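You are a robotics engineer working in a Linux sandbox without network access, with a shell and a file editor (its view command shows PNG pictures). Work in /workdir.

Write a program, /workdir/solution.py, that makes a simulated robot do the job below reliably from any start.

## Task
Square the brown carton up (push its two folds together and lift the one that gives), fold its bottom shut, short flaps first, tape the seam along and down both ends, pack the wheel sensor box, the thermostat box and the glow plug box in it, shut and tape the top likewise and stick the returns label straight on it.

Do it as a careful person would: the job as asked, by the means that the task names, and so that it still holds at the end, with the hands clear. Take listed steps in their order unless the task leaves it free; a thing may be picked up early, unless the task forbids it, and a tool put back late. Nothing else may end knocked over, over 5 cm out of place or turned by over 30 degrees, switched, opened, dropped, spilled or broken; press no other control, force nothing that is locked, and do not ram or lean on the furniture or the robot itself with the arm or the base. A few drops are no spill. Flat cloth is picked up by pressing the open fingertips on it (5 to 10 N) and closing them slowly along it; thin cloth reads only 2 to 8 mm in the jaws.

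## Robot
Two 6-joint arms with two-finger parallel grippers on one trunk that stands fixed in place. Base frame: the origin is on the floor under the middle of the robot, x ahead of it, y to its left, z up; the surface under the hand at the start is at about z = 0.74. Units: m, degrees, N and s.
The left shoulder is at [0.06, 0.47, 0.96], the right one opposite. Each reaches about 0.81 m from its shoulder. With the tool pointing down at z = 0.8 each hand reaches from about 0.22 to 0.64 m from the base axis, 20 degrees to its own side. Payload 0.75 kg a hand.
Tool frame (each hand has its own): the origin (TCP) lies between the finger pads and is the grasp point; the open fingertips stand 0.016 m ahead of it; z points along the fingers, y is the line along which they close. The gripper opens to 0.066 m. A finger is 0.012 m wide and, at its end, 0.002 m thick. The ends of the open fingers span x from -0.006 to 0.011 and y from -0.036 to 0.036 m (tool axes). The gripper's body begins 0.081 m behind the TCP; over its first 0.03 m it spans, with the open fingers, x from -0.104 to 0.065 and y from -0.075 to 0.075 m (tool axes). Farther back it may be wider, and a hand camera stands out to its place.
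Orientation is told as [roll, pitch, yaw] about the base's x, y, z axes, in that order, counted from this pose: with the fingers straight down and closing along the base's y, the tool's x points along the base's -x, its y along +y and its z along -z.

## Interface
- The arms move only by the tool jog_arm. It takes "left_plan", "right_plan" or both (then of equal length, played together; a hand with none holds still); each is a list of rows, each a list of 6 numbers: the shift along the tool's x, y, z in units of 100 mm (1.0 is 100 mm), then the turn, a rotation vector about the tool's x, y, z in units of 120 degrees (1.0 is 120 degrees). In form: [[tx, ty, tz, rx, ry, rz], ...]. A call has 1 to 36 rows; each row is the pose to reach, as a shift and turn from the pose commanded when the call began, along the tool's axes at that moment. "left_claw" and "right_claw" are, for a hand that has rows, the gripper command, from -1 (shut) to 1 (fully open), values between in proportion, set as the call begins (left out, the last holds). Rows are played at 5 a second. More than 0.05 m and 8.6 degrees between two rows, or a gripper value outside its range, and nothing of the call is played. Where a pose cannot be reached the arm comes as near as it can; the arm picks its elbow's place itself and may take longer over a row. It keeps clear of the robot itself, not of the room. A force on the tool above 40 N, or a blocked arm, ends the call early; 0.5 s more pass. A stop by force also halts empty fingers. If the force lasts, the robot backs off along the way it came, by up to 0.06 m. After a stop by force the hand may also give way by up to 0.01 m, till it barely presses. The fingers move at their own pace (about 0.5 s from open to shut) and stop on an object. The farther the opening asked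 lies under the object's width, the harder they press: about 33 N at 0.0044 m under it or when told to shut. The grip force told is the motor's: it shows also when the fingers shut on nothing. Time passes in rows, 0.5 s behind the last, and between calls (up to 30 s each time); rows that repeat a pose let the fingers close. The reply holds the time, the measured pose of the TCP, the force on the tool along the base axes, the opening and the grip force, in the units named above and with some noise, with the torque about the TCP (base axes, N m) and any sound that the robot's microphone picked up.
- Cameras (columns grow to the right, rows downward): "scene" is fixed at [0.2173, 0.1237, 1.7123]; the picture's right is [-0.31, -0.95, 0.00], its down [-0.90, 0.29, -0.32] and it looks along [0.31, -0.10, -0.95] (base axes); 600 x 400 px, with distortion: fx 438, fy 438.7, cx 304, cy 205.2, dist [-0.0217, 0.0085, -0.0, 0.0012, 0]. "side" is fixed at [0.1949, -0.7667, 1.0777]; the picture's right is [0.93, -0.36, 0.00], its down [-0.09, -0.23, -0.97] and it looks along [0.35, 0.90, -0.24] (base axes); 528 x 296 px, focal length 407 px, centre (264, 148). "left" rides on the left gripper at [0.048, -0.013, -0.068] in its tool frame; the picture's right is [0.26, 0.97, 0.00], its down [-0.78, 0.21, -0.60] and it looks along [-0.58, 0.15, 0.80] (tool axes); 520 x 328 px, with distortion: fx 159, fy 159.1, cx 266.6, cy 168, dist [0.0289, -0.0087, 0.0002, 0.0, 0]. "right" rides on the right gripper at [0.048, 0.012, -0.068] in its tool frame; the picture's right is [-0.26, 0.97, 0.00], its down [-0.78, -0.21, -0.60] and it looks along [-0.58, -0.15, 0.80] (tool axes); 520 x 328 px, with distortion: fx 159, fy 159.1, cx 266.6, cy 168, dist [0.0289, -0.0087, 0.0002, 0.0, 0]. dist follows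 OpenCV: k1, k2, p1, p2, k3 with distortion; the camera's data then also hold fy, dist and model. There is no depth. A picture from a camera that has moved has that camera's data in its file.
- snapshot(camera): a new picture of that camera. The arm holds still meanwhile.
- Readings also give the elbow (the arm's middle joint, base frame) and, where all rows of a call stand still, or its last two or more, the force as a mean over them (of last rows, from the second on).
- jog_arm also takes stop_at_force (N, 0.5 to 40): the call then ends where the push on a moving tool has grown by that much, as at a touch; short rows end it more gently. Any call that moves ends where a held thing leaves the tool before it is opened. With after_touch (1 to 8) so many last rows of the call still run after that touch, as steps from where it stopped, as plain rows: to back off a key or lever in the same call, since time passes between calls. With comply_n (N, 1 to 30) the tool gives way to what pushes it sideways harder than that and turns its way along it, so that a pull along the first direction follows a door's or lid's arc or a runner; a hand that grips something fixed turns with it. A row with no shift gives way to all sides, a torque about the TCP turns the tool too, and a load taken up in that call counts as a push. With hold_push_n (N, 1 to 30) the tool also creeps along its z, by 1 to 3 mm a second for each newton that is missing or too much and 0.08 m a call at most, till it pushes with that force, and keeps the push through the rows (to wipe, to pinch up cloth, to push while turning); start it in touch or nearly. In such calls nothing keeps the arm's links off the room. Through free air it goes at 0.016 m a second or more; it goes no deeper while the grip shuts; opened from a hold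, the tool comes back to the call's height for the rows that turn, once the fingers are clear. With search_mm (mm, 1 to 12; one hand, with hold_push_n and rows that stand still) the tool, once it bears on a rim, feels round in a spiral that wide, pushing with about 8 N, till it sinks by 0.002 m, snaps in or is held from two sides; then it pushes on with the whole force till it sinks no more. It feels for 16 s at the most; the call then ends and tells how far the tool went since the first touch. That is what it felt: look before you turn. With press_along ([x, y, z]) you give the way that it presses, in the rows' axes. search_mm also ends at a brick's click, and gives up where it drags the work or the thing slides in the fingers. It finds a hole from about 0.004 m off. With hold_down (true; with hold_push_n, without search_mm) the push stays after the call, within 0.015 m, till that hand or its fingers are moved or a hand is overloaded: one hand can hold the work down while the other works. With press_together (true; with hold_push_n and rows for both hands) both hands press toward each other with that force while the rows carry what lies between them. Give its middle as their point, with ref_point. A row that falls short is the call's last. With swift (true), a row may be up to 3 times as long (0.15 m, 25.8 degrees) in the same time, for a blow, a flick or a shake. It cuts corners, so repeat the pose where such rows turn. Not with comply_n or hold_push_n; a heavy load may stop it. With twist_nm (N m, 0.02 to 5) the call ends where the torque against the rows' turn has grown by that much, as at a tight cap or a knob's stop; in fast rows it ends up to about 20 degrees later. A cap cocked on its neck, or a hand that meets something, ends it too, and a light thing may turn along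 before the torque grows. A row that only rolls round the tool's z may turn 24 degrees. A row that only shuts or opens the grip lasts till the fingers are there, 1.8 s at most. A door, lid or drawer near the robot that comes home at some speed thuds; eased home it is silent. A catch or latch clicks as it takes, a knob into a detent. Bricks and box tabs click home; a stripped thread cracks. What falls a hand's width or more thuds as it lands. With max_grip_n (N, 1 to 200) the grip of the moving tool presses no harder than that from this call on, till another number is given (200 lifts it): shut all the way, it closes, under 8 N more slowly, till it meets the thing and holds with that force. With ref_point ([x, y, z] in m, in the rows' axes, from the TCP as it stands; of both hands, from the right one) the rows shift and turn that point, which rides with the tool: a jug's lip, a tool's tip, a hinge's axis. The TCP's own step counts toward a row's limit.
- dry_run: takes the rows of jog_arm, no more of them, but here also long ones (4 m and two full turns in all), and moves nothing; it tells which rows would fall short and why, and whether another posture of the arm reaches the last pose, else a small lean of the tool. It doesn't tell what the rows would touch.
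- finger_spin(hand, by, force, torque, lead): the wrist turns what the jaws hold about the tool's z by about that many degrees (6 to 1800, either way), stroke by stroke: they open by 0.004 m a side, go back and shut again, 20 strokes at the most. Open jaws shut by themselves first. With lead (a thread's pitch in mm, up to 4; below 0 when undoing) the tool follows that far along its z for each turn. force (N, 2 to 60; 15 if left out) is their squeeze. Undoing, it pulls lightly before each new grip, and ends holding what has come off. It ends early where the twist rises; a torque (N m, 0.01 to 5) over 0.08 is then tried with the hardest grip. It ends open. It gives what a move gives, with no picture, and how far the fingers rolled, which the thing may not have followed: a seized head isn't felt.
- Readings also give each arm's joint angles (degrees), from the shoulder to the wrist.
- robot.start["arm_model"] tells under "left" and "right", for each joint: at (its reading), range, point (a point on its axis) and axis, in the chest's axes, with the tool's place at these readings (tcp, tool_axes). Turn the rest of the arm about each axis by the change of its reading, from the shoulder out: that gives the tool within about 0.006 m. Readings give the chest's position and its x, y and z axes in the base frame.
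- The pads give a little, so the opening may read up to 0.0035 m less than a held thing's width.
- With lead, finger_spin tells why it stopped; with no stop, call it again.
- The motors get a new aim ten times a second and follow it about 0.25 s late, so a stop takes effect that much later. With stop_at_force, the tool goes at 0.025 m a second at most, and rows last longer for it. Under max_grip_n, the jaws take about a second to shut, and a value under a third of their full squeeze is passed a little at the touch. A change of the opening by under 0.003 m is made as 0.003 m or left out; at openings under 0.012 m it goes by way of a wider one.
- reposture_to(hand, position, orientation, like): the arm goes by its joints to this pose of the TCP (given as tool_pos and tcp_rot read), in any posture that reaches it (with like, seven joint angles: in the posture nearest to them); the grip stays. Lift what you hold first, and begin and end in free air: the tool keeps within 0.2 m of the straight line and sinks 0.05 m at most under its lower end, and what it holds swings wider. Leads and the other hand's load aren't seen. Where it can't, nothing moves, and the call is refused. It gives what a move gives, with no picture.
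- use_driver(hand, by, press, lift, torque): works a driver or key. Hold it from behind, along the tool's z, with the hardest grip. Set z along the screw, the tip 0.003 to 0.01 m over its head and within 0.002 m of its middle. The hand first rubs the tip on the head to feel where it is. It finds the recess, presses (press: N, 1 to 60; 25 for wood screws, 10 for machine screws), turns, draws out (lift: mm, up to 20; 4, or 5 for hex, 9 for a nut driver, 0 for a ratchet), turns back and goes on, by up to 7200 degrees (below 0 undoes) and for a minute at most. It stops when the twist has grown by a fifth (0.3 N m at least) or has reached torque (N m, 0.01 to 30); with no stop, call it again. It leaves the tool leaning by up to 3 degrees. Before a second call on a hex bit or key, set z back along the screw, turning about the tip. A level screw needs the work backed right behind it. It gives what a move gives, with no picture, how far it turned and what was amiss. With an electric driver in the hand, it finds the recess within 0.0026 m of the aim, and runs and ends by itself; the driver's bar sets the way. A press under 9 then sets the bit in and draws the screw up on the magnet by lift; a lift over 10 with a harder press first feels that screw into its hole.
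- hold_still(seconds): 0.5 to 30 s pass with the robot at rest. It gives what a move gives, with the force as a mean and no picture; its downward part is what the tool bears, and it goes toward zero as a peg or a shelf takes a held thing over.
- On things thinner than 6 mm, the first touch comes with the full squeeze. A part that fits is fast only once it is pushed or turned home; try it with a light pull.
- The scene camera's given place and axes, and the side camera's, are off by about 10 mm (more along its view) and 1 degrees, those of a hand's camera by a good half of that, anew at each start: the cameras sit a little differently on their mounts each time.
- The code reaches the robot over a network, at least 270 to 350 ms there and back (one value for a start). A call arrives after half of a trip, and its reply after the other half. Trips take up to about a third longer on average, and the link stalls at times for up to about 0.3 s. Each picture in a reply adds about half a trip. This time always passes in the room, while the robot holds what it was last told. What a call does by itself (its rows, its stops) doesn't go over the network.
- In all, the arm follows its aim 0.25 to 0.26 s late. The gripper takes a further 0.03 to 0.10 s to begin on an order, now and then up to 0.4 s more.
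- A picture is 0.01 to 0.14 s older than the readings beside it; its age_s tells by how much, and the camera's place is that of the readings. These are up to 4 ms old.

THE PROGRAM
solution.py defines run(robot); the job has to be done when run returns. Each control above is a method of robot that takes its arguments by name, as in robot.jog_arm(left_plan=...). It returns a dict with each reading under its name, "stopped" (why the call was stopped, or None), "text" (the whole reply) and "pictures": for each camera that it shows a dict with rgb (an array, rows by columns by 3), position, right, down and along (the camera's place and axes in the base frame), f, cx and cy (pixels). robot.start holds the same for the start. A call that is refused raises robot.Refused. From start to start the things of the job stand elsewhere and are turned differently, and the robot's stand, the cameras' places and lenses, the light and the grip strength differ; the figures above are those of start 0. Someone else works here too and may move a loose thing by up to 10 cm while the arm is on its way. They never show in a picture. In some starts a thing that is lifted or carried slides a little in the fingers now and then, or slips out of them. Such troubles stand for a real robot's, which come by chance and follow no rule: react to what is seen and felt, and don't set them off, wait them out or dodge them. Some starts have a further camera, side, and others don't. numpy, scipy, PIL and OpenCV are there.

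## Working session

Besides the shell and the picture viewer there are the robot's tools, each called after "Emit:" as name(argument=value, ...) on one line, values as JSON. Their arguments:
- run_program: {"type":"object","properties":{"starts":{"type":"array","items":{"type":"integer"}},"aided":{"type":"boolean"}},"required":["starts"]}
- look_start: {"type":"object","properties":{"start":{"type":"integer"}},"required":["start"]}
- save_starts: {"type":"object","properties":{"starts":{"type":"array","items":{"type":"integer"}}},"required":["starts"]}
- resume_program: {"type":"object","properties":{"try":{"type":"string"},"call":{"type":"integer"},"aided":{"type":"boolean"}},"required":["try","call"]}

Start 0 reads:
time_s: 0.0
left_tool_pos: [0.444, 0.3648, 0.9859]
left_tcp_rot: [0.2, 0.7, -0.1]
left_contact_force: [1.2, -0.6, 0.4]
left_moment: [0.02, 0.03, -0.02]
left_opening: 0.0661
left_finger_force: 0.2
left_joint angles: [15.3, 9.3, 0.0, 92.4, 0.0, 79.0, 15.2]
left_elbow: [0.1629, 0.4419, 1.2462]
right_tool_pos: [0.3514, -0.0415, 1.0053]
right_tcp_rot: [-0.7, 0.4, 0.1]
right_contact_force: [1.0, 0.4, 0.3]
right_moment: [-0.01, 0.0, -0.02]
right_opening: 0.0661
right_finger_force: 0.1
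right_joint angles: [55.8, 35.6, 0.0, 47.6, 0.0, 97.6, 55.6]
right_elbow: [0.1859, -0.2849, 1.1689]
chest position: [0.0001, -0.0001, 0.96]
chest axes: [[1.0, 0.0004, 0.0], [-0.0004, 1.0, 0.0], [0.0, 0.0, 1.0]]
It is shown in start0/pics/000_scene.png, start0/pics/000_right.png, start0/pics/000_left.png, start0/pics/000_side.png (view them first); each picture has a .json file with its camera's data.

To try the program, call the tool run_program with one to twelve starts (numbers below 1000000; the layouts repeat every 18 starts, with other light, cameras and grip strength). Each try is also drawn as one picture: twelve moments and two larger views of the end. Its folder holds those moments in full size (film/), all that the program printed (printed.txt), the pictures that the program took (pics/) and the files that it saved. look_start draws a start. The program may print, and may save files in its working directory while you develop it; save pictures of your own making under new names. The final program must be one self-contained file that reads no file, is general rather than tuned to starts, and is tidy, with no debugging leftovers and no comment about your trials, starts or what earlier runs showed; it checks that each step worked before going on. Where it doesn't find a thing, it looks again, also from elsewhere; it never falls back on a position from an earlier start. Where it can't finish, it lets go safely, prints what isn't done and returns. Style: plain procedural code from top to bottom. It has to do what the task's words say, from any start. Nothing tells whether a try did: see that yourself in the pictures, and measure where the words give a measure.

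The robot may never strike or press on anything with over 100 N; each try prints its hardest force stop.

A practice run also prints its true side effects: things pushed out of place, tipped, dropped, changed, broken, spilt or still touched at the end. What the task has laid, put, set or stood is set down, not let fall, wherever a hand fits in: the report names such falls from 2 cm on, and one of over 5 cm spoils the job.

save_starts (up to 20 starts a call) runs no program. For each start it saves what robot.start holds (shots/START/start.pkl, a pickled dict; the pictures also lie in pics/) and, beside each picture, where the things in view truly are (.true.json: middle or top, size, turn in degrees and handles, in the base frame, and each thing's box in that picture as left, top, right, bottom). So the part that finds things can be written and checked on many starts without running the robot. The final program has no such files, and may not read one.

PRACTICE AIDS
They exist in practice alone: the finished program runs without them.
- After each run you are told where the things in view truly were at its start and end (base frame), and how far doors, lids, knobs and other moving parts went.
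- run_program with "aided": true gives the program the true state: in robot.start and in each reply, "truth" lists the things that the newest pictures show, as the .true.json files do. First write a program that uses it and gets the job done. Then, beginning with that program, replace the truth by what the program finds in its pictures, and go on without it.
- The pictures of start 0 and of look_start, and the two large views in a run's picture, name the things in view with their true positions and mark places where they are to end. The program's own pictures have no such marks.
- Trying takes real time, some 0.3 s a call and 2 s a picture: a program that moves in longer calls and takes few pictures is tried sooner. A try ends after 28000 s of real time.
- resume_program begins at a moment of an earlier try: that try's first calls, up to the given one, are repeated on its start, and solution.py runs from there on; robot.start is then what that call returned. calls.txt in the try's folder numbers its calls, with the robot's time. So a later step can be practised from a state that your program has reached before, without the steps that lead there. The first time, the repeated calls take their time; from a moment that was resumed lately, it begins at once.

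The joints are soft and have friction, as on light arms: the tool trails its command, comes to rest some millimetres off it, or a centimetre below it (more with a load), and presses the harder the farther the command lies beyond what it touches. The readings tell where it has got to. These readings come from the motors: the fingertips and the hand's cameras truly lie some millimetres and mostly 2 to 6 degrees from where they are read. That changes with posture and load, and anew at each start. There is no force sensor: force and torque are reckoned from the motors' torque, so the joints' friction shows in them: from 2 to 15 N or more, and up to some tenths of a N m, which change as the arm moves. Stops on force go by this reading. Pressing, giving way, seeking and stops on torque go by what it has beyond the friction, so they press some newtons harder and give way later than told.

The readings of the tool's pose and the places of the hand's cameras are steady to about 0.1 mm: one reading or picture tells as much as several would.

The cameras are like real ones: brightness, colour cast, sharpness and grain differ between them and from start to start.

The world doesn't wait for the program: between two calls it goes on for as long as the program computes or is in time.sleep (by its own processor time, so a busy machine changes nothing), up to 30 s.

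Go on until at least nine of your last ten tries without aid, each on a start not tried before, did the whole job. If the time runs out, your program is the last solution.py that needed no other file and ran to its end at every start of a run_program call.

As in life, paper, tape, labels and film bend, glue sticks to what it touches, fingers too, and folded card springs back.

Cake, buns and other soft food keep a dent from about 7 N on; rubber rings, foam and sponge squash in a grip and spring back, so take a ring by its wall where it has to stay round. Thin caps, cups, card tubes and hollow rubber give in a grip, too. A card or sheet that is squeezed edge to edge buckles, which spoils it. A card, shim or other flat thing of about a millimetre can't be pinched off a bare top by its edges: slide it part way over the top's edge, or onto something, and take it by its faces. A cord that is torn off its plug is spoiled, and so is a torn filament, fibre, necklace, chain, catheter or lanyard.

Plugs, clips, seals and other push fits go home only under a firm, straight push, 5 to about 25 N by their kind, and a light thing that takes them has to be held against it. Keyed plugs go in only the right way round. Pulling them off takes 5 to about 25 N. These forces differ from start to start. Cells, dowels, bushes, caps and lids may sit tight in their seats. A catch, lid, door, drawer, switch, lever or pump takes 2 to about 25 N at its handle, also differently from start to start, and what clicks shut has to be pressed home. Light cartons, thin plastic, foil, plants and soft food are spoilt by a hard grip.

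```bash
cd /workdir; ls -laR . | head -60; cat start0/pics/*.json; nproc; free -g
```

```text
.:
total 16
drwxr-xr-x  4 agent agent 4096 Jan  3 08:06 .
drwxr-xr-x 22 root  root  4096 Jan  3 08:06 ..
drwxr-xr-x  2 agent agent 4096 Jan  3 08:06 pics
drwxr-xr-x  3 agent agent 4096 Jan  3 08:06 start0

./pics:
total 8
drwxr-xr-x 2 agent agent 4096 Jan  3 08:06 .
drwxr-xr-x 4 agent agent 4096 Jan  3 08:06 ..

./start0:
total 12
drwxr-xr-x 3 agent agent 4096 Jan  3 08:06 .
drwxr-xr-x 4 agent agent 4096 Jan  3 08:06 ..
drwxr-xr-x 2 agent agent 4096 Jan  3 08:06 pics

./start0/pics:
total 1080
drwxr-xr-x 2 agent agent   4096 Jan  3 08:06 .
drwxr-xr-x 3 agent agent   4096 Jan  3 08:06 ..
-rw-r--r-- 1 agent agent    271 Jan  1  1970 000_left.json
-rw-r--r-- 1 agent agent 234845 Jan  1  1970 000_left.png
-rw-r--r-- 1 agent agent    269 Jan  1  1970 000_right.json
-rw-r--r-- 1 agent agent 237637 Jan  1  1970 000_right.png
-rw-r--r-- 1 agent agent    274 Jan  1  1970 000_scene.json
-rw-r--r-- 1 agent agent 357107 Jan  1  1970 000_scene.png
-rw-r--r-- 1 agent agent    195 Jan  1  1970 000_side.json
-rw-r--r-- 1 agent agent 239794 Jan  1  1970 000_side.png
{"position": [0.3969, 0.3524, 1.0553], "right": [-0.2546, 0.967, 0.007], "down": [0.7829, 0.2018, 0.5886], "along": [0.5678, 0.1554, -0.8084], "f": 159.0, "cx": 266.6, "cy": 168.0, "fy": 159.1, "dist": [0.0289, -0.0087, 0.0002, 0.0, 0], "model": "radial", "age_s": 0.114}{"position": [0.3034, -0.027, 1.074], "right": [0.254, 0.9672, -0.012], "down": [0.7806, -0.1977, 0.593], "along": [0.5711, -0.16, -0.8051], "f": 159.0, "cx": 266.6, "cy": 168.0, "fy": 159.1, "dist": [0.0289, -0.0087, 0.0002, 0.0, 0], "model": "radial", "age_s": 0.098}{"position": [0.2173, 0.1237, 1.7123], "right": [-0.3069, -0.9517, 0.0], "down": [-0.9002, 0.2903, -0.3247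], "along": [0.309, -0.0996, -0.9458], "f": 438.0, "cx": 304.0, "cy": 205.2, "fy": 438.7, "dist": [-0.0217, 0.0085, -0.0, 0.0012, 0], "model": "radial", "age_s": 0.089}{"position": [0.1949, -0.7667, 1.0777], "right": [0.932, -0.3624, 0.0], "down": [-0.0881, -0.2265, -0.97], "along": [0.3515, 0.9041, -0.243], "f": 406.6, "cx": 264.0, "cy": 148.0, "age_s": 0.095}2
               total        used        free      shared  buff/cache   available
Mem:               3           0           3           0           0           3
Swap:              0           0           0
```

View /workdir/start0/pics/000_scene.png

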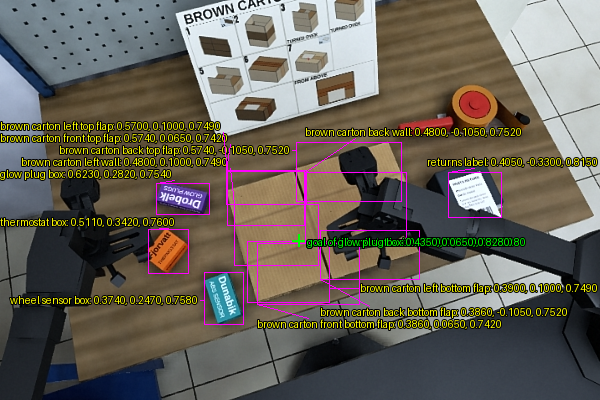

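View /workdir/start0/pics/000_right.png

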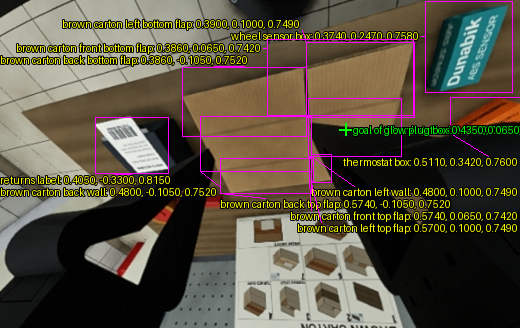

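View /workdir/start0/pics/000_left.png

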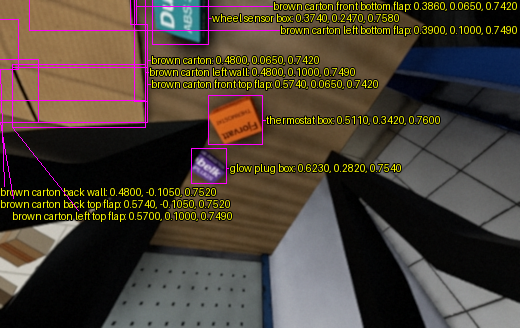

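View /workdir/start0/pics/000_side.png

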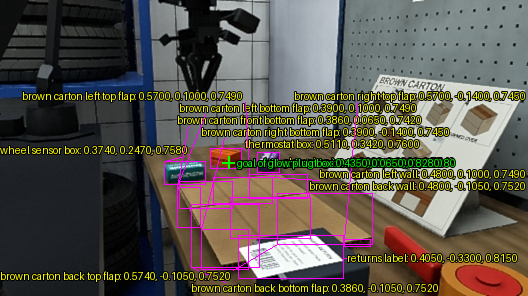

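Emit:
save_starts(starts=[0,1,2,3,4,5,6,7,8,9,10,11,12,13,14,15,16,17])

```text
shots/0: start.pkl, pics/000_scene.true.json, pics/000_right.true.json, pics/000_left.true.json, pics/000_side.true.json
shots/1: start.pkl, pics/000_scene.true.json, pics/000_right.true.json, pics/000_left.true.json, pics/000_side.true.json
shots/2: start.pkl, pics/000_scene.true.json, pics/000_right.true.json, pics/000_left.true.json, pics/000_side.true.json
shots/3: start.pkl, pics/000_scene.true.json, pics/000_right.true.json, pics/000_left.true.json, pics/000_side.true.json
shots/4: start.pkl, pics/000_scene.true.json, pics/000_right.true.json, pics/000_left.true.json, pics/000_side.true.json
shots/5: start.pkl, pics/000_scene.true.json, pics/000_right.true.json, pics/000_left.true.json, pics/000_side.true.json
shots/6: start.pkl, pics/000_scene.true.json, pics/000_right.true.json, pics/000_left.true.json, pics/000_side.true.json
shots/7: start.pkl, pics/000_scene.true.json, pics/000_right.true.json, pics/000_left.true.json, pics/000_side.true.json
shots/8: start.pkl, pics/000_scene.true.json, pics/000_right.true.json, pics/000_left.true.json, pics/000_side.true.json
shots/9: start.pkl, pics/000_scene.true.json, pics/000_right.true.json, pics/000_left.true.json, pics/000_side.true.json
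shots/10: start.pkl, pics/000_scene.true.json, pics/000_right.true.json, pics/000_left.true.json, pics/000_side.true.json
shots/11: start.pkl, pics/000_scene.true.json, pics/000_right.true.json, pics/000_left.true.json, pics/000_side.true.json
shots/12: start.pkl, pics/000_scene.true.json, pics/000_right.true.json, pics/000_left.true.json, pics/000_side.true.json
shots/13: start.pkl, pics/000_scene.true.json, pics/000_right.true.json, pics/000_left.true.json, pics/000_side.true.json
shots/14: start.pkl, pics/000_scene.true.json, pics/000_right.true.json, pics/000_left.true.json, pics/000_side.true.json
shots/15: start.pkl, pics/000_scene.true.json, pics/000_right.true.json, pics/000_left.true.json, pics/000_side.true.json
shots/16: start.pkl, pics/000_scene.true.json, pics/000_right.true.json, pics/000_left.true.json, pics/000_side.true.json
shots/17: start.pkl, pics/000_scene.true.json, pics/000_right.true.json, pics/000_left.true.json, pics/000_side.true.json
```

```bash
cd /workdir; ls shots/0 shots/0/pics; python3 -c "
import json
d=json.load(open('shots/0/pics/000_scene.true.json'))
print(type(d))
if isinstance(d,dict):
    for k,v in d.items():
        if isinstance(v,list):
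            print(k)
            for x in v: print('  ',x)
        else: print(k,v)
else:
    for x in d: print(x)
"
python3 -c "
import pickle
d=pickle.load(open('shots/0/start.pkl','rb'))
for k,v in d.items():
    if k=='pictures':
        for c,p in v.items(): print(c,{a:(b if a!='rgb' else b.shape) for a,b in p.items()})
    else: print(k,':',v)
"; python3 --version; pip list 2>/dev/null
```

```text
shots/0:
pics
start.pkl

shots/0/pics:
000_left.json
000_left.png
000_left.true.json
000_right.json
000_right.png
000_right.true.json
000_scene.json
000_scene.png
000_scene.true.json
000_side.json
000_side.png
000_side.true.json
<class 'dict'>
time_s 0.0
things
   {'name': 'brown carton', 'centre': [0.48, 0.065, 0.742], 'size': [0.24, 0.101, 0.004], 'yaw': -90.0, 'tilt': 0, 'foot_top_z': [0.74, 0.743]}
   {'name': 'wheel sensor box', 'centre': [0.374, 0.247, 0.758], 'size': [0.095, 0.052, 0.036], 'yaw': -176.0, 'tilt': 0, 'foot_top_z': [0.74, 0.776], 'box': [204, 272, 243, 324]}
   {'name': 'brown carton inside', 'top': [0.435, 0.065, 0.828], 'size': [0.228, 0.158], 'yaw': -90.0}
   {'name': 'thermostat box', 'centre': [0.511, 0.342, 0.76], 'size': [0.075, 0.055, 0.04], 'yaw': -53.0, 'tilt': 0, 'foot_top_z': [0.74, 0.78], 'box': [148, 229, 188, 273]}
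   {'name': 'glow plug box', 'centre': [0.623, 0.282, 0.754], 'size': [0.11, 0.046, 0.028], 'yaw': 59.0, 'tilt': 0, 'foot_top_z': [0.74, 0.768], 'box': [156, 183, 209, 214]}
   {'name': 'returns label', 'centre': [0.405, -0.33, 0.815], 'size': [0.076, 0.114, 0.0], 'yaw': -90.0, 'tilt': 0, 'foot_top_z': [0.814, 0.816], 'box': [448, 172, 501, 217]}
   {'name': 'brown carton back bottom flap', 'centre': [0.386, -0.105, 0.752], 'handles': [[0.351, -0.144, 0.752]], 'moves': 'turns', 'axis': [0.0, -1.0, 0.0], 'pivot': [0.429, -0.105, 0.752], 'now': 0.0, 'shut_open': [90.0, 0.0], 'box': [320, 230, 419, 279]}
   {'name': 'brown carton right bottom flap', 'centre': [0.39, -0.14, 0.745], 'handles': [[0.355, -0.113, 0.744]], 'moves': 'turns', 'axis': [0.0, 1.0, -0.03], 'pivot': [0.433, -0.14, 0.745], 'now': -0.0, 'shut_open': [90.0, 0.0]}
   {'name': 'brown carton front bottom flap', 'centre': [0.386, 0.065, 0.742], 'handles': [[0.351, 0.104, 0.742]], 'moves': 'turns', 'axis': [0.0, 1.0, 0.0], 'pivot': [0.429, 0.065, 0.742], 'now': 0.0, 'shut_open': [90.0, 0.0], 'box': [257, 243, 359, 304]}
   {'name': 'brown carton back wall', 'centre': [0.48, -0.105, 0.752], 'moves': 'turns', 'axis': [-1.0, 0.0, 0.0], 'pivot': [0.48, -0.225, 0.75], 'now': 178.0, 'shut_open': [90.0, 0.0], 'box': [305, 172, 406, 243]}
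   {'name': 'brown carton left bottom flap', 'centre': [0.39, 0.1, 0.749], 'handles': [[0.355, 0.073, 0.75]], 'moves': 'turns', 'axis': [0.0, -1.0, 0.03], 'pivot': [0.433, 0.1, 0.749], 'now': 0.0, 'shut_open': [90.0, 0.0], 'box': [247, 241, 329, 302]}
   {'name': 'brown carton left wall', 'centre': [0.48, 0.1, 0.749], 'moves': 'turns', 'axis': [-1.0, 0.0, 0.0], 'pivot': [0.48, 0.015, 0.75], 'now': 2.0, 'shut_open': [90.0, 0.0], 'box': [234, 204, 318, 265]}
   {'name': 'brown carton back top flap', 'centre': [0.574, -0.105, 0.752], 'handles': [[0.609, -0.105, 0.752]], 'moves': 'turns', 'axis': [0.0, 1.0, 0.0], 'pivot': [0.531, -0.105, 0.752], 'now': 0.0, 'shut_open': [90.0, 0.0], 'box': [296, 142, 401, 201]}
   {'name': 'brown carton right top flap', 'centre': [0.57, -0.14, 0.745], 'handles': [[0.605, -0.14, 0.745]], 'moves': 'turns', 'axis': [0.0, -1.0, 0.03], 'pivot': [0.527, -0.14, 0.745], 'now': -0.0, 'shut_open': [90.0, 0.0]}
   {'name': 'brown carton front top flap', 'centre': [0.574, 0.065, 0.742], 'handles': [[0.609, 0.065, 0.742]], 'moves': 'turns', 'axis': [0.0, -1.0, 0.0], 'pivot': [0.531, 0.065, 0.742], 'now': 0.0, 'shut_open': [90.0, 0.0], 'box': [226, 170, 306, 204]}
   {'name': 'brown carton left top flap', 'centre': [0.57, 0.1, 0.749], 'handles': [[0.605, 0.1, 0.749]], 'moves': 'turns', 'axis': [0.0, 1.0, -0.03], 'pivot': [0.527, 0.1, 0.749], 'now': 0.0, 'shut_open': [90.0, 0.0], 'box': [227, 171, 304, 225]}
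stopped : None
text : time_s: 0.0
left_tool_pos: [0.444, 0.3648, 0.9859]
left_tcp_rot: [0.2, 0.7, -0.1]
left_contact_force: [1.2, -0.6, 0.4]
left_moment: [0.02, 0.03, -0.02]
left_opening: 0.0661
left_finger_force: 0.2
left_joint angles: [15.3, 9.3, 0.0, 92.4, 0.0, 79.0, 15.2]
left_elbow: [0.1629, 0.4419, 1.2462]
right_tool_pos: [0.3514, -0.0415, 1.0053]
right_tcp_rot: [-0.7, 0.4, 0.1]
right_contact_force: [1.0, 0.4, 0.3]
right_moment: [-0.01, 0.0, -0.02]
right_opening: 0.0661
right_finger_force: 0.1
right_joint angles: [55.8, 35.6, 0.0, 47.6, 0.0, 97.6, 55.6]
right_elbow: [0.1859, -0.2849, 1.1689]
chest position: [0.0001, -0.0001, 0.96]
chest axes: [[1.0, 0.0004, 0.0], [-0.0004, 1.0, 0.0], [0.0, 0.0, 1.0]]
time_s : 0.0
left_tool_pos : [0.444, 0.3648, 0.9859]
left_tcp_rot : [0.2, 0.7, -0.1]
left_contact_force : [1.2, -0.6, 0.4]
left_moment : [0.02, 0.03, -0.02]
left_opening : 0.0661
left_finger_force : 0.2
left_joint angles : [15.3, 9.3, 0.0, 92.4, 0.0, 79.0, 15.2]
left_elbow : [0.1629, 0.4419, 1.2462]
right_tool_pos : [0.3514, -0.0415, 1.0053]
right_tcp_rot : [-0.7, 0.4, 0.1]
right_contact_force : [1.0, 0.4, 0.3]
right_moment : [-0.01, 0.0, -0.02]
right_opening : 0.0661
right_finger_force : 0.1
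right_joint angles : [55.8, 35.6, 0.0, 47.6, 0.0, 97.6, 55.6]
right_elbow : [0.1859, -0.2849, 1.1689]
chest position : [0.0001, -0.0001, 0.96]
chest axes : [[1.0, 0.0004, 0.0], [-0.0004, 1.0, 0.0], [0.0, 0.0, 1.0]]
scene {'position': array([0.2173, 0.1237, 1.7123]), 'right': array([-0.3069, -0.9517,  0.    ]), 'down': array([-0.9002,  0.2903, -0.3247]), 'along': array([ 0.309 , -0.0996, -0.9458]), 'f': 438.0, 'cx': 304.0, 'cy': 205.2, 'fy': 438.7, 'dist': array([-0.0217,  0.0085, -0.    ,  0.0012,  0.    ]), 'model': 'radial', 'age_s': 0.089, 'rgb': (400, 600, 3)}
right {'position': array([ 0.3034, -0.027 ,  1.074 ]), 'right': array([ 0.254 ,  0.9672, -0.012 ]), 'down': array([ 0.7806, -0.1977,  0.593 ]), 'along': array([ 0.5711, -0.16  , -0.8051]), 'f': 159.0, 'cx': 266.6, 'cy': 168.0, 'fy': 159.1, 'dist': array([ 0.0289, -0.0087,  0.0002,  0.    ,  0.    ]), 'model': 'radial', 'age_s': 0.098, 'rgb': (328, 520, 3)}
left {'position': array([0.3969, 0.3524, 1.0553]), 'right': array([-0.2546,  0.967 ,  0.007 ]), 'down': array([0.7829, 0.2018, 0.5886]), 'along': array([ 0.5678,  0.1554, -0.8084]), 'f': 159.0, 'cx': 266.6, 'cy': 168.0, 'fy': 159.1, 'dist': array([ 0.0289, -0.0087,  0.0002,  0.    ,  0.    ]), 'model': 'radial', 'age_s': 0.114, 'rgb': (328, 520, 3)}
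side {'position': array([ 0.1949, -0.7667,  1.0777]), 'right': array([ 0.932 , -0.3624,  0.    ]), 'down': array([-0.0881, -0.2265, -0.97  ]), 'along': array([ 0.3515,  0.9041, -0.243 ]), 'f': 406.6, 'cx': 264.0, 'cy': 148.0, 'age_s': 0.095, 'rgb': (296, 528, 3)}
arm_model : {'left': {'at': [15.34, 9.27, 0.0, 92.44, 0.0, 79.01, 15.21], 'range': [[-175.0, 175.0], [-104.0, 70.0], [0.0, 0.0], [2.0, 178.0], [-175.0, 175.0], [-105.0, 126.0], [-175.0, 175.0]], 'point': [[0.06, 0.47, -0.048], [0.06, 0.47, 0.0], [0.06, 0.47, 0.0], [0.1633, 0.4417, 0.2865], [0.3522, 0.3899, 0.2459], [0.4466, 0.364, 0.2256], [0.4453, 0.3643, 0.1208]], 'axis': [[0.0, 0.0, -1.0], [0.2645, 0.9644, 0.0], [0.0, 0.0, 0.0], [0.2645, 0.9644, 0.0], [-0.9443, 0.259, 0.203], [0.2645, 0.9644, 0.0], [0.0122, -0.0034, 0.9999]], 'slides': [False, False, False, False, False, False, False], 'tcp': [0.4442, 0.3646, 0.0259], 'tool_axes': [[-0.9999, 0.0013, 0.0114], [0.0014, 1.0, 0.0033], [-0.0114, 0.0034, -0.9999]]}, 'right': {'at': [55.78, 35.6, 0.0, 47.56, 0.01, 97.64, 55.61], 'range': [[-175.0, 175.0], [-104.0, 70.0], [0.0, 0.0], [2.0, 178.0], [-175.0, 175.0], [-105.0, 126.0], [-175.0, 175.0]], 'point': [[0.06, -0.47, -0.0481], [0.06, -0.47, 0.0], [0.06, -0.47, 0.0], [0.1854, -0.2856, 0.2093], [0.2971, -0.1214, 0.2331], [0.353, -0.0393, 0.245], [0.3521, -0.0405, 0.1402]], 'axis': [[0.0, 0.0, 1.0], [-0.8269, 0.5624, 0.0], [0.0, 0.0, 0.0], [-0.8269, 0.5624, 0.0], [0.5584, 0.821, 0.119], [-0.8269, 0.5624, 0.0002], [-0.008, -0.0114, -0.9999]], 'slides': [False, False, False, False, False, False, False], 'tcp': [0.3514, -0.0415, 0.0452], 'tool_axes': [[-1.0, -0.0022, 0.0072], [-0.0023, 0.9999, -0.0114], [-0.0072, -0.0114, -0.9999]]}}
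Python 3.13.15
```

```bash
cd /workdir; mkdir -p v; python3 -c "
import pickle,cv2,numpy as np
d=pickle.load(open('shots/0/start.pkl','rb'))
im=d['pictures']['scene']['rgb']
cv2.imwrite('v/a.png',cv2.resize(im[:,:,::-1],None,fx=2.5,fy=2.5,interpolation=cv2.INTER_CUBIC))
"
```

```text
(no output)
```

View /workdir/v/a.png

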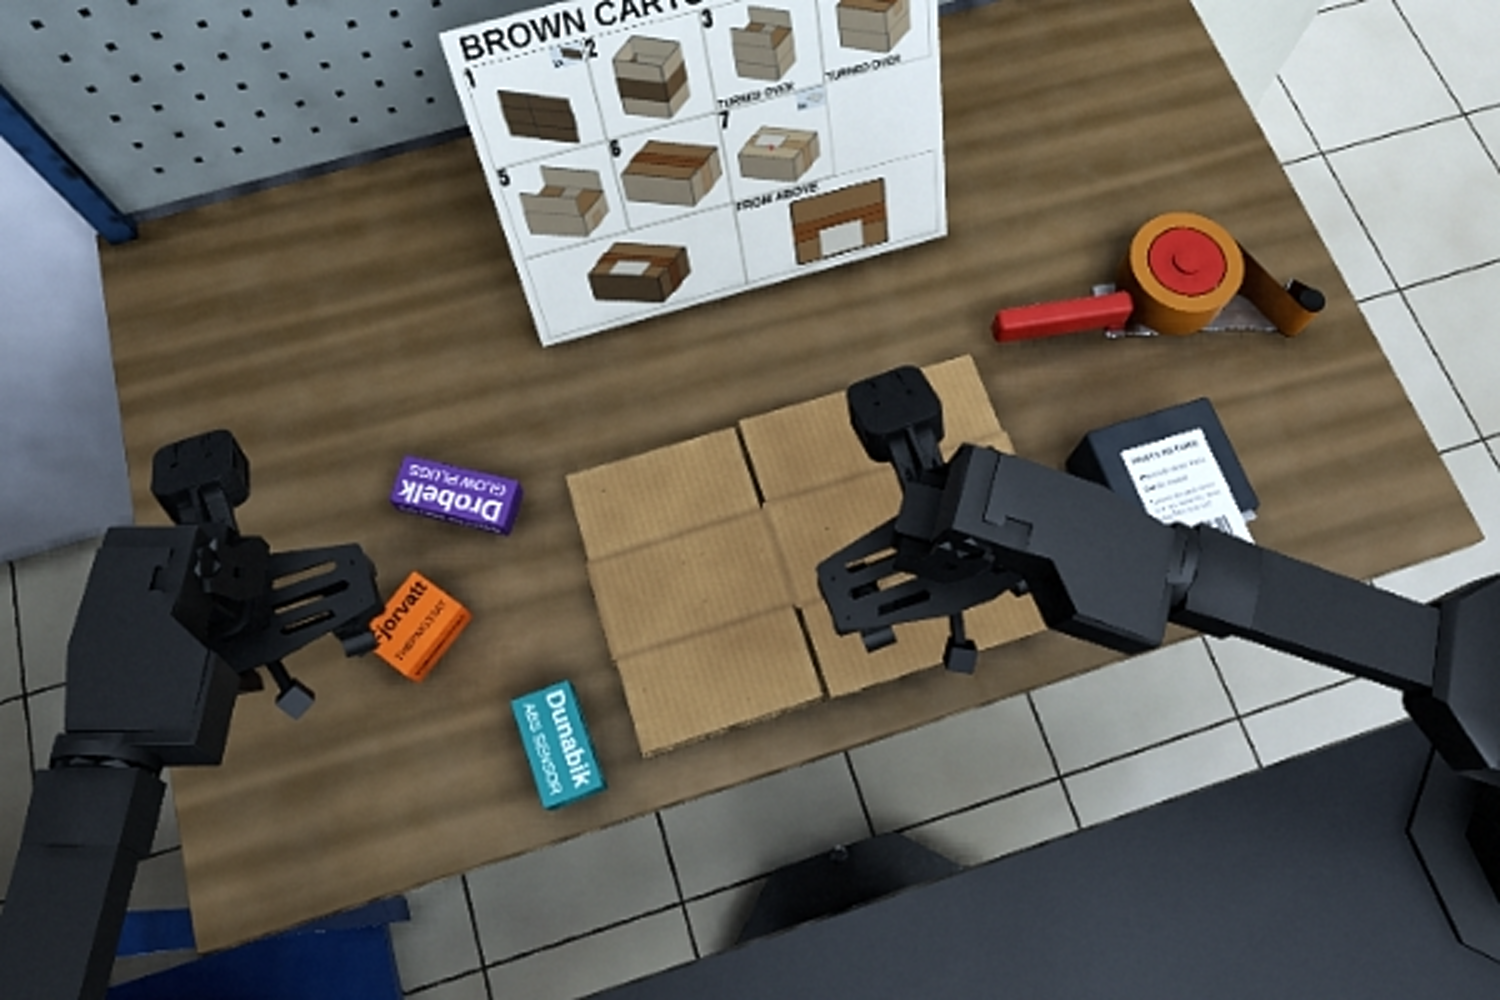

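```bash
cd /workdir; python3 -c "
import pickle,cv2,numpy as np,json
ims=[]
for s in range(18):
    d=pickle.load(open(f'shots/{s}/start.pkl','rb'))
    im=d['pictures']['scene']['rgb'][:,:,::-1].copy()
    cv2.putText(im,str(s),(5,25),0,1,(0,255,255),2)
    ims.append(im)
    p=d['pictures']['scene']
    print(s,list(d['pictures']),im.shape,p['position'],p['along'],p['f'],d['left_tool_pos'],d['right_tool_pos'],d['chest position'],d['chest axes'][0])
    seen={}
    for c in d['pictures']:
        for t in json.load(open(f'shots/{s}/pics/000_{c}.true.json'))['things']:
            seen[t['name']]=t
    for n,t in seen.items():
        if 'flap' in n: continue
        print('    ',n,t.get('centre',t.get('top')),t.get('size'),t.get('yaw'),t.get('now'))
for k in range(2):
    cv2.imwrite(f'v/m{k}.png',np.vstack([np.hstack(ims[k*9+i*3:k*9+i*3+3]) for i in range(3)]))
"
```

```text
0 ['scene', 'right', 'left', 'side'] (400, 600, 3) [0.2173 0.1237 1.7123] [ 0.309  -0.0996 -0.9458] 438.0 [0.444, 0.3648, 0.9859] [0.3514, -0.0415, 1.0053] [0.0001, -0.0001, 0.96] [1.0, 0.0004, 0.0]
     brown carton [0.48, 0.065, 0.742] [0.24, 0.101, 0.004] -90.0 None
     wheel sensor box [0.374, 0.247, 0.758] [0.095, 0.052, 0.036] -176.0 None
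     brown carton inside [0.435, 0.065, 0.828] [0.228, 0.158] -90.0 None
     thermostat box [0.511, 0.342, 0.76] [0.075, 0.055, 0.04] -53.0 None
     glow plug box [0.623, 0.282, 0.754] [0.11, 0.046, 0.028] 59.0 None
     returns label [0.405, -0.33, 0.815] [0.076, 0.114, 0.0] -90.0 None
     brown carton back wall [0.48, -0.105, 0.752] None None 178.0
     brown carton left wall [0.48, 0.1, 0.749] None None 2.0
1 ['scene', 'right', 'left', 'side'] (400, 600, 3) [0.1972 0.0649 1.7345] [ 0.3078 -0.0714 -0.9488] 452.9 [0.3858, 0.2811, 1.0021] [0.2821, -0.0646, 0.953] [-0.0002, -0.0001, 0.9599] [1.0, 0.0004, 0.0]
     wheel sensor box [0.369, 0.326, 0.758] [0.095, 0.052, 0.036] -115.0 None
     brown carton inside [0.435, 0.065, 0.828] [0.228, 0.158] -90.0 None
     thermostat box [0.508, 0.246, 0.76] [0.075, 0.055, 0.04] 143.0 None
     glow plug box [0.58, 0.343, 0.754] [0.11, 0.046, 0.028] -174.0 None
     returns label [0.405, -0.33, 0.815] [0.076, 0.114, 0.0] -90.0 None
     brown carton back wall [0.48, -0.105, 0.752] None None 178.0
     brown carton left wall [0.48, 0.1, 0.749] None None 2.0
     label feeder [0.431, -0.33, 0.777] [0.12, 0.118, 0.075] -90.0 None
2 ['scene', 'right', 'left', 'side'] (400, 600, 3) [0.1677 0.3446 2.0517] [ 0.2612 -0.2381 -0.9355] 534.8 [0.4197, 0.2818, 1.0312] [0.3517, -0.0417, 1.0192] [0.0, -0.0001, 0.96] [1.0, 0.0004, 0.0]
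     wheel sensor box [0.355, 0.306, 0.758] [0.095, 0.052, 0.036] 128.0 None
     brown carton inside [0.435, 0.065, 0.828] [0.228, 0.158] -90.0 None
     thermostat box [0.467, 0.246, 0.76] [0.075, 0.055, 0.04] 22.0 None
     glow plug box [0.65, 0.334, 0.754] [0.11, 0.046, 0.028] 60.0 None
     returns label [0.405, -0.33, 0.815] [0.076, 0.114, 0.0] -90.0 None
     brown carton back wall [0.48, -0.105, 0.752] None None 178.0
     brown carton left wall [0.48, 0.1, 0.749] None None 2.0
     label feeder [0.431, -0.33, 0.777] [0.12, 0.118, 0.075] -90.0 None
3 ['scene', 'right', 'left', 'side'] (400, 600, 3) [0.0327 0.2373 2.0873] [ 0.2558 -0.1839 -0.9491] 534.8 [0.3422, 0.3274, 1.0026] [0.2885, 0.0166, 0.9504] [-0.0001, 0.0, 0.96] [1.0, 0.0, 0.0]
     brown carton [0.342, 0.123, 0.742] [0.24, 0.101, 0.004] -70.0 None
     wheel sensor box [0.54, 0.288, 0.758] [0.095, 0.052, 0.036] -61.0 None
     brown carton inside [0.3, 0.108, 0.828] [0.228, 0.158] -70.0 None
     thermostat box [0.281, 0.35, 0.76] [0.075, 0.055, 0.04] -110.0 None
     glow plug box [0.497, 0.391, 0.754] [0.11, 0.046, 0.028] 172.0 None
     returns label [0.278, -0.364, 0.815] [0.076, 0.114, 0.0] -80.0 None
     brown carton back wall [0.399, -0.037, 0.752] None None 178.0
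     brown carton left wall [0.331, 0.156, 0.749] None None 2.0
     brown carton right wall [0.411, -0.07, 0.745] None None 2.0
4 ['scene', 'right', 'left', 'side'] (400, 600, 3) [ 0.3412 -0.0312  1.7693] [ 0.1561  0.0575 -0.9861] 471.8 [0.3653, 0.2912, 1.082] [0.2841, -0.0562, 0.9531] [0.0, -0.0, 0.96] [1.0, 0.0, 0.0]
     wheel sensor box [0.359, 0.312, 0.758] [0.095, 0.052, 0.036] -43.0 None
     brown carton inside [0.435, 0.065, 0.828] [0.228, 0.158] -90.0 None
     thermostat box [0.645, 0.322, 0.76] [0.075, 0.055, 0.04] -175.0 None
     glow plug box [0.538, 0.305, 0.754] [0.11, 0.046, 0.028] 118.0 None
     returns label [0.405, -0.33, 0.815] [0.076, 0.114, 0.0] -90.0 None
     brown carton back wall [0.48, -0.105, 0.752] None None 178.0
     brown carton left wall [0.48, 0.1, 0.749] None None 2.0
     label feeder [0.431, -0.33, 0.777] [0.12, 0.118, 0.075] -90.0 None
5 ['scene', 'right', 'left', 'side'] (400, 600, 3) [0.2172 0.0813 1.7417] [ 0.2858 -0.0334 -0.9577] 458.1 [0.4158, 0.3652, 1.0575] [0.2792, -0.0801, 1.0729] [0.0001, -0.0001, 0.9599] [1.0, 0.0, 0.0]
     brown carton [0.48, 0.065, 0.742] [0.24, 0.101, 0.004] -90.0 None
     wheel sensor box [0.377, 0.348, 0.758] [0.095, 0.052, 0.036] -92.0 None
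     brown carton inside [0.435, 0.065, 0.828] [0.228, 0.158] -90.0 None
     thermostat box [0.494, 0.237, 0.76] [0.075, 0.055, 0.04] -141.0 None
     glow plug box [0.607, 0.357, 0.754] [0.11, 0.046, 0.028] -140.0 None
     returns label [0.405, -0.33, 0.815] [0.076, 0.114, 0.0] -90.0 None
     brown carton back wall [0.48, -0.105, 0.752] None None 178.0
     brown carton left wall [0.48, 0.1, 0.749] None None 2.0
     label feeder [0.431, -0.33, 0.777] [0.12, 0.118, 0.075] -90.0 None
6 ['scene', 'right', 'left', 'side'] (400, 600, 3) [0.275  0.1321 1.7375] [ 0.1839 -0.1208 -0.9755] 473.1 [0.3936, 0.2734, 0.9789] [0.2838, -0.0596, 1.0337] [0.0001, -0.0001, 0.9599] [1.0, 0.0004, 0.0]
     brown carton [0.431, 0.033, 0.742] [0.24, 0.101, 0.004] -82.0 None
     wheel sensor box [0.364, 0.289, 0.758] [0.095, 0.052, 0.036] 73.0 None
     brown carton inside [0.387, 0.027, 0.828] [0.228, 0.158] -82.0 None
     thermostat box [0.494, 0.259, 0.76] [0.075, 0.055, 0.04] -63.0 None
     glow plug box [0.68, 0.249, 0.754] [0.11, 0.046, 0.028] 13.0 None
     returns label [0.43, -0.346, 0.815] [0.076, 0.114, 0.0] -77.0 None
     brown carton left wall [0.427, 0.068, 0.749] None None 2.0
     brown carton back wall [0.454, -0.136, 0.752] None None 178.0
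     label feeder [0.456, -0.34, 0.777] [0.12, 0.118, 0.075] -77.0 None
7 ['scene', 'right', 'left', 'side'] (400, 600, 3) [0.1802 0.0244 1.7907] [ 0.2457 -0.0307 -0.9689] 534.8 [0.3576, 0.276, 1.0559] [0.3469, -0.0715, 1.0202] [0.0, -0.0001, 0.9599] [1.0, 0.0004, 0.0]
     brown carton [0.455, 0.062, 0.742] [0.24, 0.101, 0.004] -83.0 None
     wheel sensor box [0.353, 0.289, 0.758] [0.095, 0.052, 0.036] 137.0 None
     brown carton inside [0.41, 0.056, 0.828] [0.228, 0.158] -83.0 None
     thermostat box [0.455, 0.26, 0.76] [0.075, 0.055, 0.04] -87.0 None
     glow plug box [0.413, 0.416, 0.754] [0.11, 0.046, 0.028] 74.0 None
     returns label [0.31, -0.367, 0.815] [0.076, 0.114, 0.0] -94.0 None
     brown carton back wall [0.476, -0.107, 0.752] None None 178.0
     brown carton left wall [0.45, 0.097, 0.749] None None 2.0
     label feeder [0.336, -0.368, 0.777] [0.12, 0.118, 0.075] -94.0 None
8 ['scene', 'right', 'left', 'side'] (400, 600, 3) [ 0.1867 -0.2861  2.0827] [ 0.222   0.1955 -0.9553] 534.8 [0.3811, 0.3368, 0.9913] [0.3524, -0.0356, 1.0088] [0.0, -0.0, 0.9597] [1.0, 0.0004, 0.0]
     wheel sensor box [0.354, 0.37, 0.758] [0.095, 0.052, 0.036] -91.0 None
     brown carton inside [0.429, 0.171, 0.828] [0.228, 0.158] -88.0 None
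     thermostat box [0.605, 0.369, 0.76] [0.075, 0.055, 0.04] 118.0 None
     glow plug box [0.477, 0.395, 0.754] [0.11, 0.046, 0.028] 152.0 None
     returns label [0.416, -0.338, 0.815] [0.076, 0.114, 0.0] -116.0 None
     brown carton back wall [0.478, 0.002, 0.752] None None 178.0
     brown carton left wall [0.472, 0.207, 0.749] None None 2.0
     brown carton right wall [0.479, -0.033, 0.745] None None 2.0
9 ['scene', 'right', 'left', 'side'] (400, 600, 3) [0.3129 0.1752 1.7519] [ 0.2163 -0.1771 -0.9601] 446.3 [0.427, 0.2634, 0.9735] [0.2892, -0.0244, 1.0532] [0.0001, -0.0001, 0.9599] [1.0, 0.0, 0.0]
     brown carton [0.48, 0.065, 0.742] [0.24, 0.101, 0.004] -90.0 None
     wheel sensor box [0.595, 0.383, 0.758] [0.095, 0.052, 0.036] -8.0 None
     brown carton inside [0.435, 0.065, 0.828] [0.228, 0.158] -90.0 None
     thermostat box [0.481, 0.369, 0.76] [0.075, 0.055, 0.04] -150.0 None
     glow plug box [0.596, 0.251, 0.754] [0.11, 0.046, 0.028] -46.0 None
     returns label [0.405, -0.33, 0.815] [0.076, 0.114, 0.0] -90.0 None
     brown carton left wall [0.48, 0.1, 0.749] None None 2.0
     brown carton back wall [0.48, -0.105, 0.752] None None 178.0
10 ['scene', 'right', 'left', 'side'] (400, 600, 3) [ 0.3176 -0.1667  1.7432] [ 0.1703  0.1602 -0.9723] 452.9 [0.3766, 0.2689, 0.9851] [0.2809, -0.074, 1.0563] [-0.0002, 0.0001, 0.96] [1.0, 0.0, 0.0]
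     brown carton [0.48, 0.065, 0.742] [0.24, 0.101, 0.004] -90.0 None
     wheel sensor box [0.423, 0.237, 0.758] [0.095, 0.052, 0.036] -172.0 None
     brown carton inside [0.435, 0.065, 0.828] [0.228, 0.158] -90.0 None
     thermostat box [0.47, 0.325, 0.76] [0.075, 0.055, 0.04] -157.0 None
     glow plug box [0.597, 0.332, 0.754] [0.11, 0.046, 0.028] -98.0 None
     returns label [0.405, -0.33, 0.815] [0.076, 0.114, 0.0] -90.0 None
     brown carton left wall [0.48, 0.1, 0.749] None None 2.0
     brown carton back wall [0.48, -0.105, 0.752] None None 178.0
     label feeder [0.431, -0.33, 0.777] [0.12, 0.118, 0.075] -90.0 None
11 ['scene', 'right', 'left', 'side'] (400, 600, 3) [0.1805 0.258  1.7713] [ 0.1993 -0.1777 -0.9637] 470.1 [0.3396, 0.245, 1.0502] [0.2888, -0.0215, 0.9521] [-0.0001, 0.0001, 0.9599] [1.0, 0.0, 0.0]
     brown carton [0.383, 0.058, 0.742] [0.24, 0.101, 0.004] -67.0 None
     wheel sensor box [0.275, 0.307, 0.758] [0.095, 0.052, 0.036] -81.0 None
     brown carton inside [0.342, 0.041, 0.828] [0.228, 0.158] -67.0 None
     thermostat box [0.401, 0.259, 0.76] [0.075, 0.055, 0.04] -73.0 None
     glow plug box [0.406, 0.43, 0.754] [0.11, 0.046, 0.028] 145.0 None
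     returns label [0.309, -0.347, 0.815] [0.076, 0.114, 0.0] -80.0 None
     brown carton left wall [0.369, 0.09, 0.749] None None 2.0
     brown carton back wall [0.449, -0.099, 0.752] None None 178.0
     brown carton right wall [0.462, -0.131, 0.745] None None 2.0
12 ['scene', 'right', 'left', 'side'] (400, 600, 3) [ 0.295  -0.1099  1.7556] [ 0.1909  0.1235 -0.9738] 457.3 [0.4578, 0.3402, 1.0227] [0.2843, -0.0563, 1.0636] [0.0, 0.0001, 0.9599] [1.0, 0.0, 0.0]
     brown carton [0.48, 0.065, 0.742] [0.24, 0.101, 0.004] -90.0 None
     wheel sensor box [0.428, 0.38, 0.758] [0.095, 0.052, 0.036] -163.0 None
     brown carton inside [0.435, 0.065, 0.828] [0.228, 0.158] -90.0 None
     thermostat box [0.455, 0.254, 0.76] [0.075, 0.055, 0.04] 81.0 None
     glow plug box [0.575, 0.259, 0.754] [0.11, 0.046, 0.028] -76.0 None
     returns label [0.405, -0.33, 0.815] [0.076, 0.114, 0.0] -90.0 None
     brown carton left wall [0.48, 0.1, 0.749] None None 2.0
     brown carton back wall [0.48, -0.105, 0.752] None None 178.0
     label feeder [0.431, -0.33, 0.777] [0.12, 0.118, 0.075] -90.0 None
13 ['scene', 'right', 'left', 'side'] (400, 600, 3) [0.3163 0.0207 1.7795] [ 0.1597 -0.0107 -0.9871] 447.5 [0.4364, 0.3308, 1.0048] [0.3522, -0.0303, 0.9859] [0.0, 0.0, 0.9599] [1.0, 0.0004, 0.0]
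     brown carton [0.48, 0.065, 0.742] [0.24, 0.101, 0.004] -90.0 None
     wheel sensor box [0.371, 0.366, 0.758] [0.095, 0.052, 0.036] -170.0 None
     brown carton inside [0.435, 0.065, 0.828] [0.228, 0.158] -90.0 None
     thermostat box [0.494, 0.252, 0.76] [0.075, 0.055, 0.04] -161.0 None
     glow plug box [0.635, 0.346, 0.754] [0.11, 0.046, 0.028] -85.0 None
     returns label [0.405, -0.33, 0.815] [0.076, 0.114, 0.0] -90.0 None
     brown carton back wall [0.48, -0.105, 0.752] None None 178.0
     brown carton left wall [0.48, 0.1, 0.749] None None 2.0
     label feeder [0.431, -0.33, 0.777] [0.12, 0.118, 0.075] -90.0 None
14 ['scene', 'right', 'left', 'side'] (400, 600, 3) [0.3246 0.1999 1.7483] [ 0.1661 -0.1012 -0.9809] 483.9 [0.4471, 0.3156, 0.9854] [0.3408, -0.0952, 1.0231] [0.0002, -0.0001, 0.96] [1.0, 0.0, 0.0]
     brown carton [0.471, 0.049, 0.742] [0.24, 0.101, 0.004] -95.0 None
     wheel sensor box [0.401, 0.359, 0.758] [0.095, 0.052, 0.036] -11.0 None
     brown carton inside [0.427, 0.053, 0.828] [0.228, 0.158] -95.0 None
     thermostat box [0.42, 0.247, 0.76] [0.075, 0.055, 0.04] 171.0 None
     glow plug box [0.532, 0.361, 0.754] [0.11, 0.046, 0.028] -124.0 None
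     returns label [0.415, -0.321, 0.815] [0.076, 0.114, 0.0] -92.0 None
     brown carton back wall [0.455, -0.12, 0.752] None None 178.0
     brown carton left wall [0.475, 0.084, 0.749] None None 2.0
     label feeder [0.441, -0.322, 0.777] [0.12, 0.118, 0.075] -92.0 None
15 ['scene', 'right', 'left', 'side'] (400, 600, 3) [0.2837 0.2076 1.7348] [ 0.2121 -0.1978 -0.957 ] 401.9 [0.3573, 0.2169, 1.0131] [0.3515, -0.0443, 1.0135] [0.0001, -0.0001, 0.9601] [1.0, 0.0004, 0.0]
     wheel sensor box [0.404, 0.362, 0.758] [0.095, 0.052, 0.036] 173.0 None
     brown carton inside [0.435, 0.065, 0.828] [0.228, 0.158] -90.0 None
     thermostat box [0.462, 0.237, 0.76] [0.075, 0.055, 0.04] 87.0 None
     glow plug box [0.627, 0.277, 0.754] [0.11, 0.046, 0.028] -83.0 None
     returns label [0.405, -0.33, 0.815] [0.076, 0.114, 0.0] -90.0 None
     brown carton back wall [0.48, -0.105, 0.752] None None 178.0
     brown carton left wall [0.48, 0.1, 0.749] None None 2.0
     label feeder [0.431, -0.33, 0.777] [0.12, 0.118, 0.075] -90.0 None
16 ['scene', 'right', 'left', 'side'] (400, 600, 3) [ 0.3602 -0.3022  1.6915] [ 0.1039  0.2715 -0.9568] 460.2 [0.3579, 0.2164, 1.0292] [0.2848, -0.0582, 1.0447] [0.0, 0.0001, 0.9599] [1.0, 0.0, 0.0]
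     wheel sensor box [0.377, 0.229, 0.758] [0.095, 0.052, 0.036] 0.0 None
     brown carton inside [0.435, 0.065, 0.828] [0.228, 0.158] -90.0 None
     thermostat box [0.437, 0.324, 0.76] [0.075, 0.055, 0.04] -152.0 None
     glow plug box [0.59, 0.281, 0.754] [0.11, 0.046, 0.028] -174.0 None
     returns label [0.405, -0.33, 0.815] [0.076, 0.114, 0.0] -90.0 None
     brown carton left wall [0.48, 0.1, 0.749] None None 2.0
     brown carton back wall [0.48, -0.105, 0.752] None None 178.0
     label feeder [0.431, -0.33, 0.777] [0.12, 0.118, 0.075] -90.0 None
17 ['scene', 'right', 'left', 'side'] (400, 600, 3) [ 0.1761 -0.149   2.0848] [ 0.2396  0.1327 -0.9618] 534.8 [0.4123, 0.2901, 1.0489] [0.3505, -0.0493, 1.0013] [0.0, -0.0, 0.96] [1.0, 0.0, 0.0]
     brown carton [0.48, 0.065, 0.742] [0.24, 0.101, 0.004] -90.0 None
     wheel sensor box [0.37, 0.302, 0.758] [0.095, 0.052, 0.036] 10.0 None
     brown carton inside [0.435, 0.065, 0.828] [0.228, 0.158] -90.0 None
     thermostat box [0.47, 0.275, 0.76] [0.075, 0.055, 0.04] -96.0 None
     glow plug box [0.594, 0.353, 0.754] [0.11, 0.046, 0.028] 111.0 None
     returns label [0.405, -0.33, 0.815] [0.076, 0.114, 0.0] -90.0 None
     brown carton back wall [0.48, -0.105, 0.752] None None 178.0
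     brown carton left wall [0.48, 0.1, 0.749] None None 2.0
```

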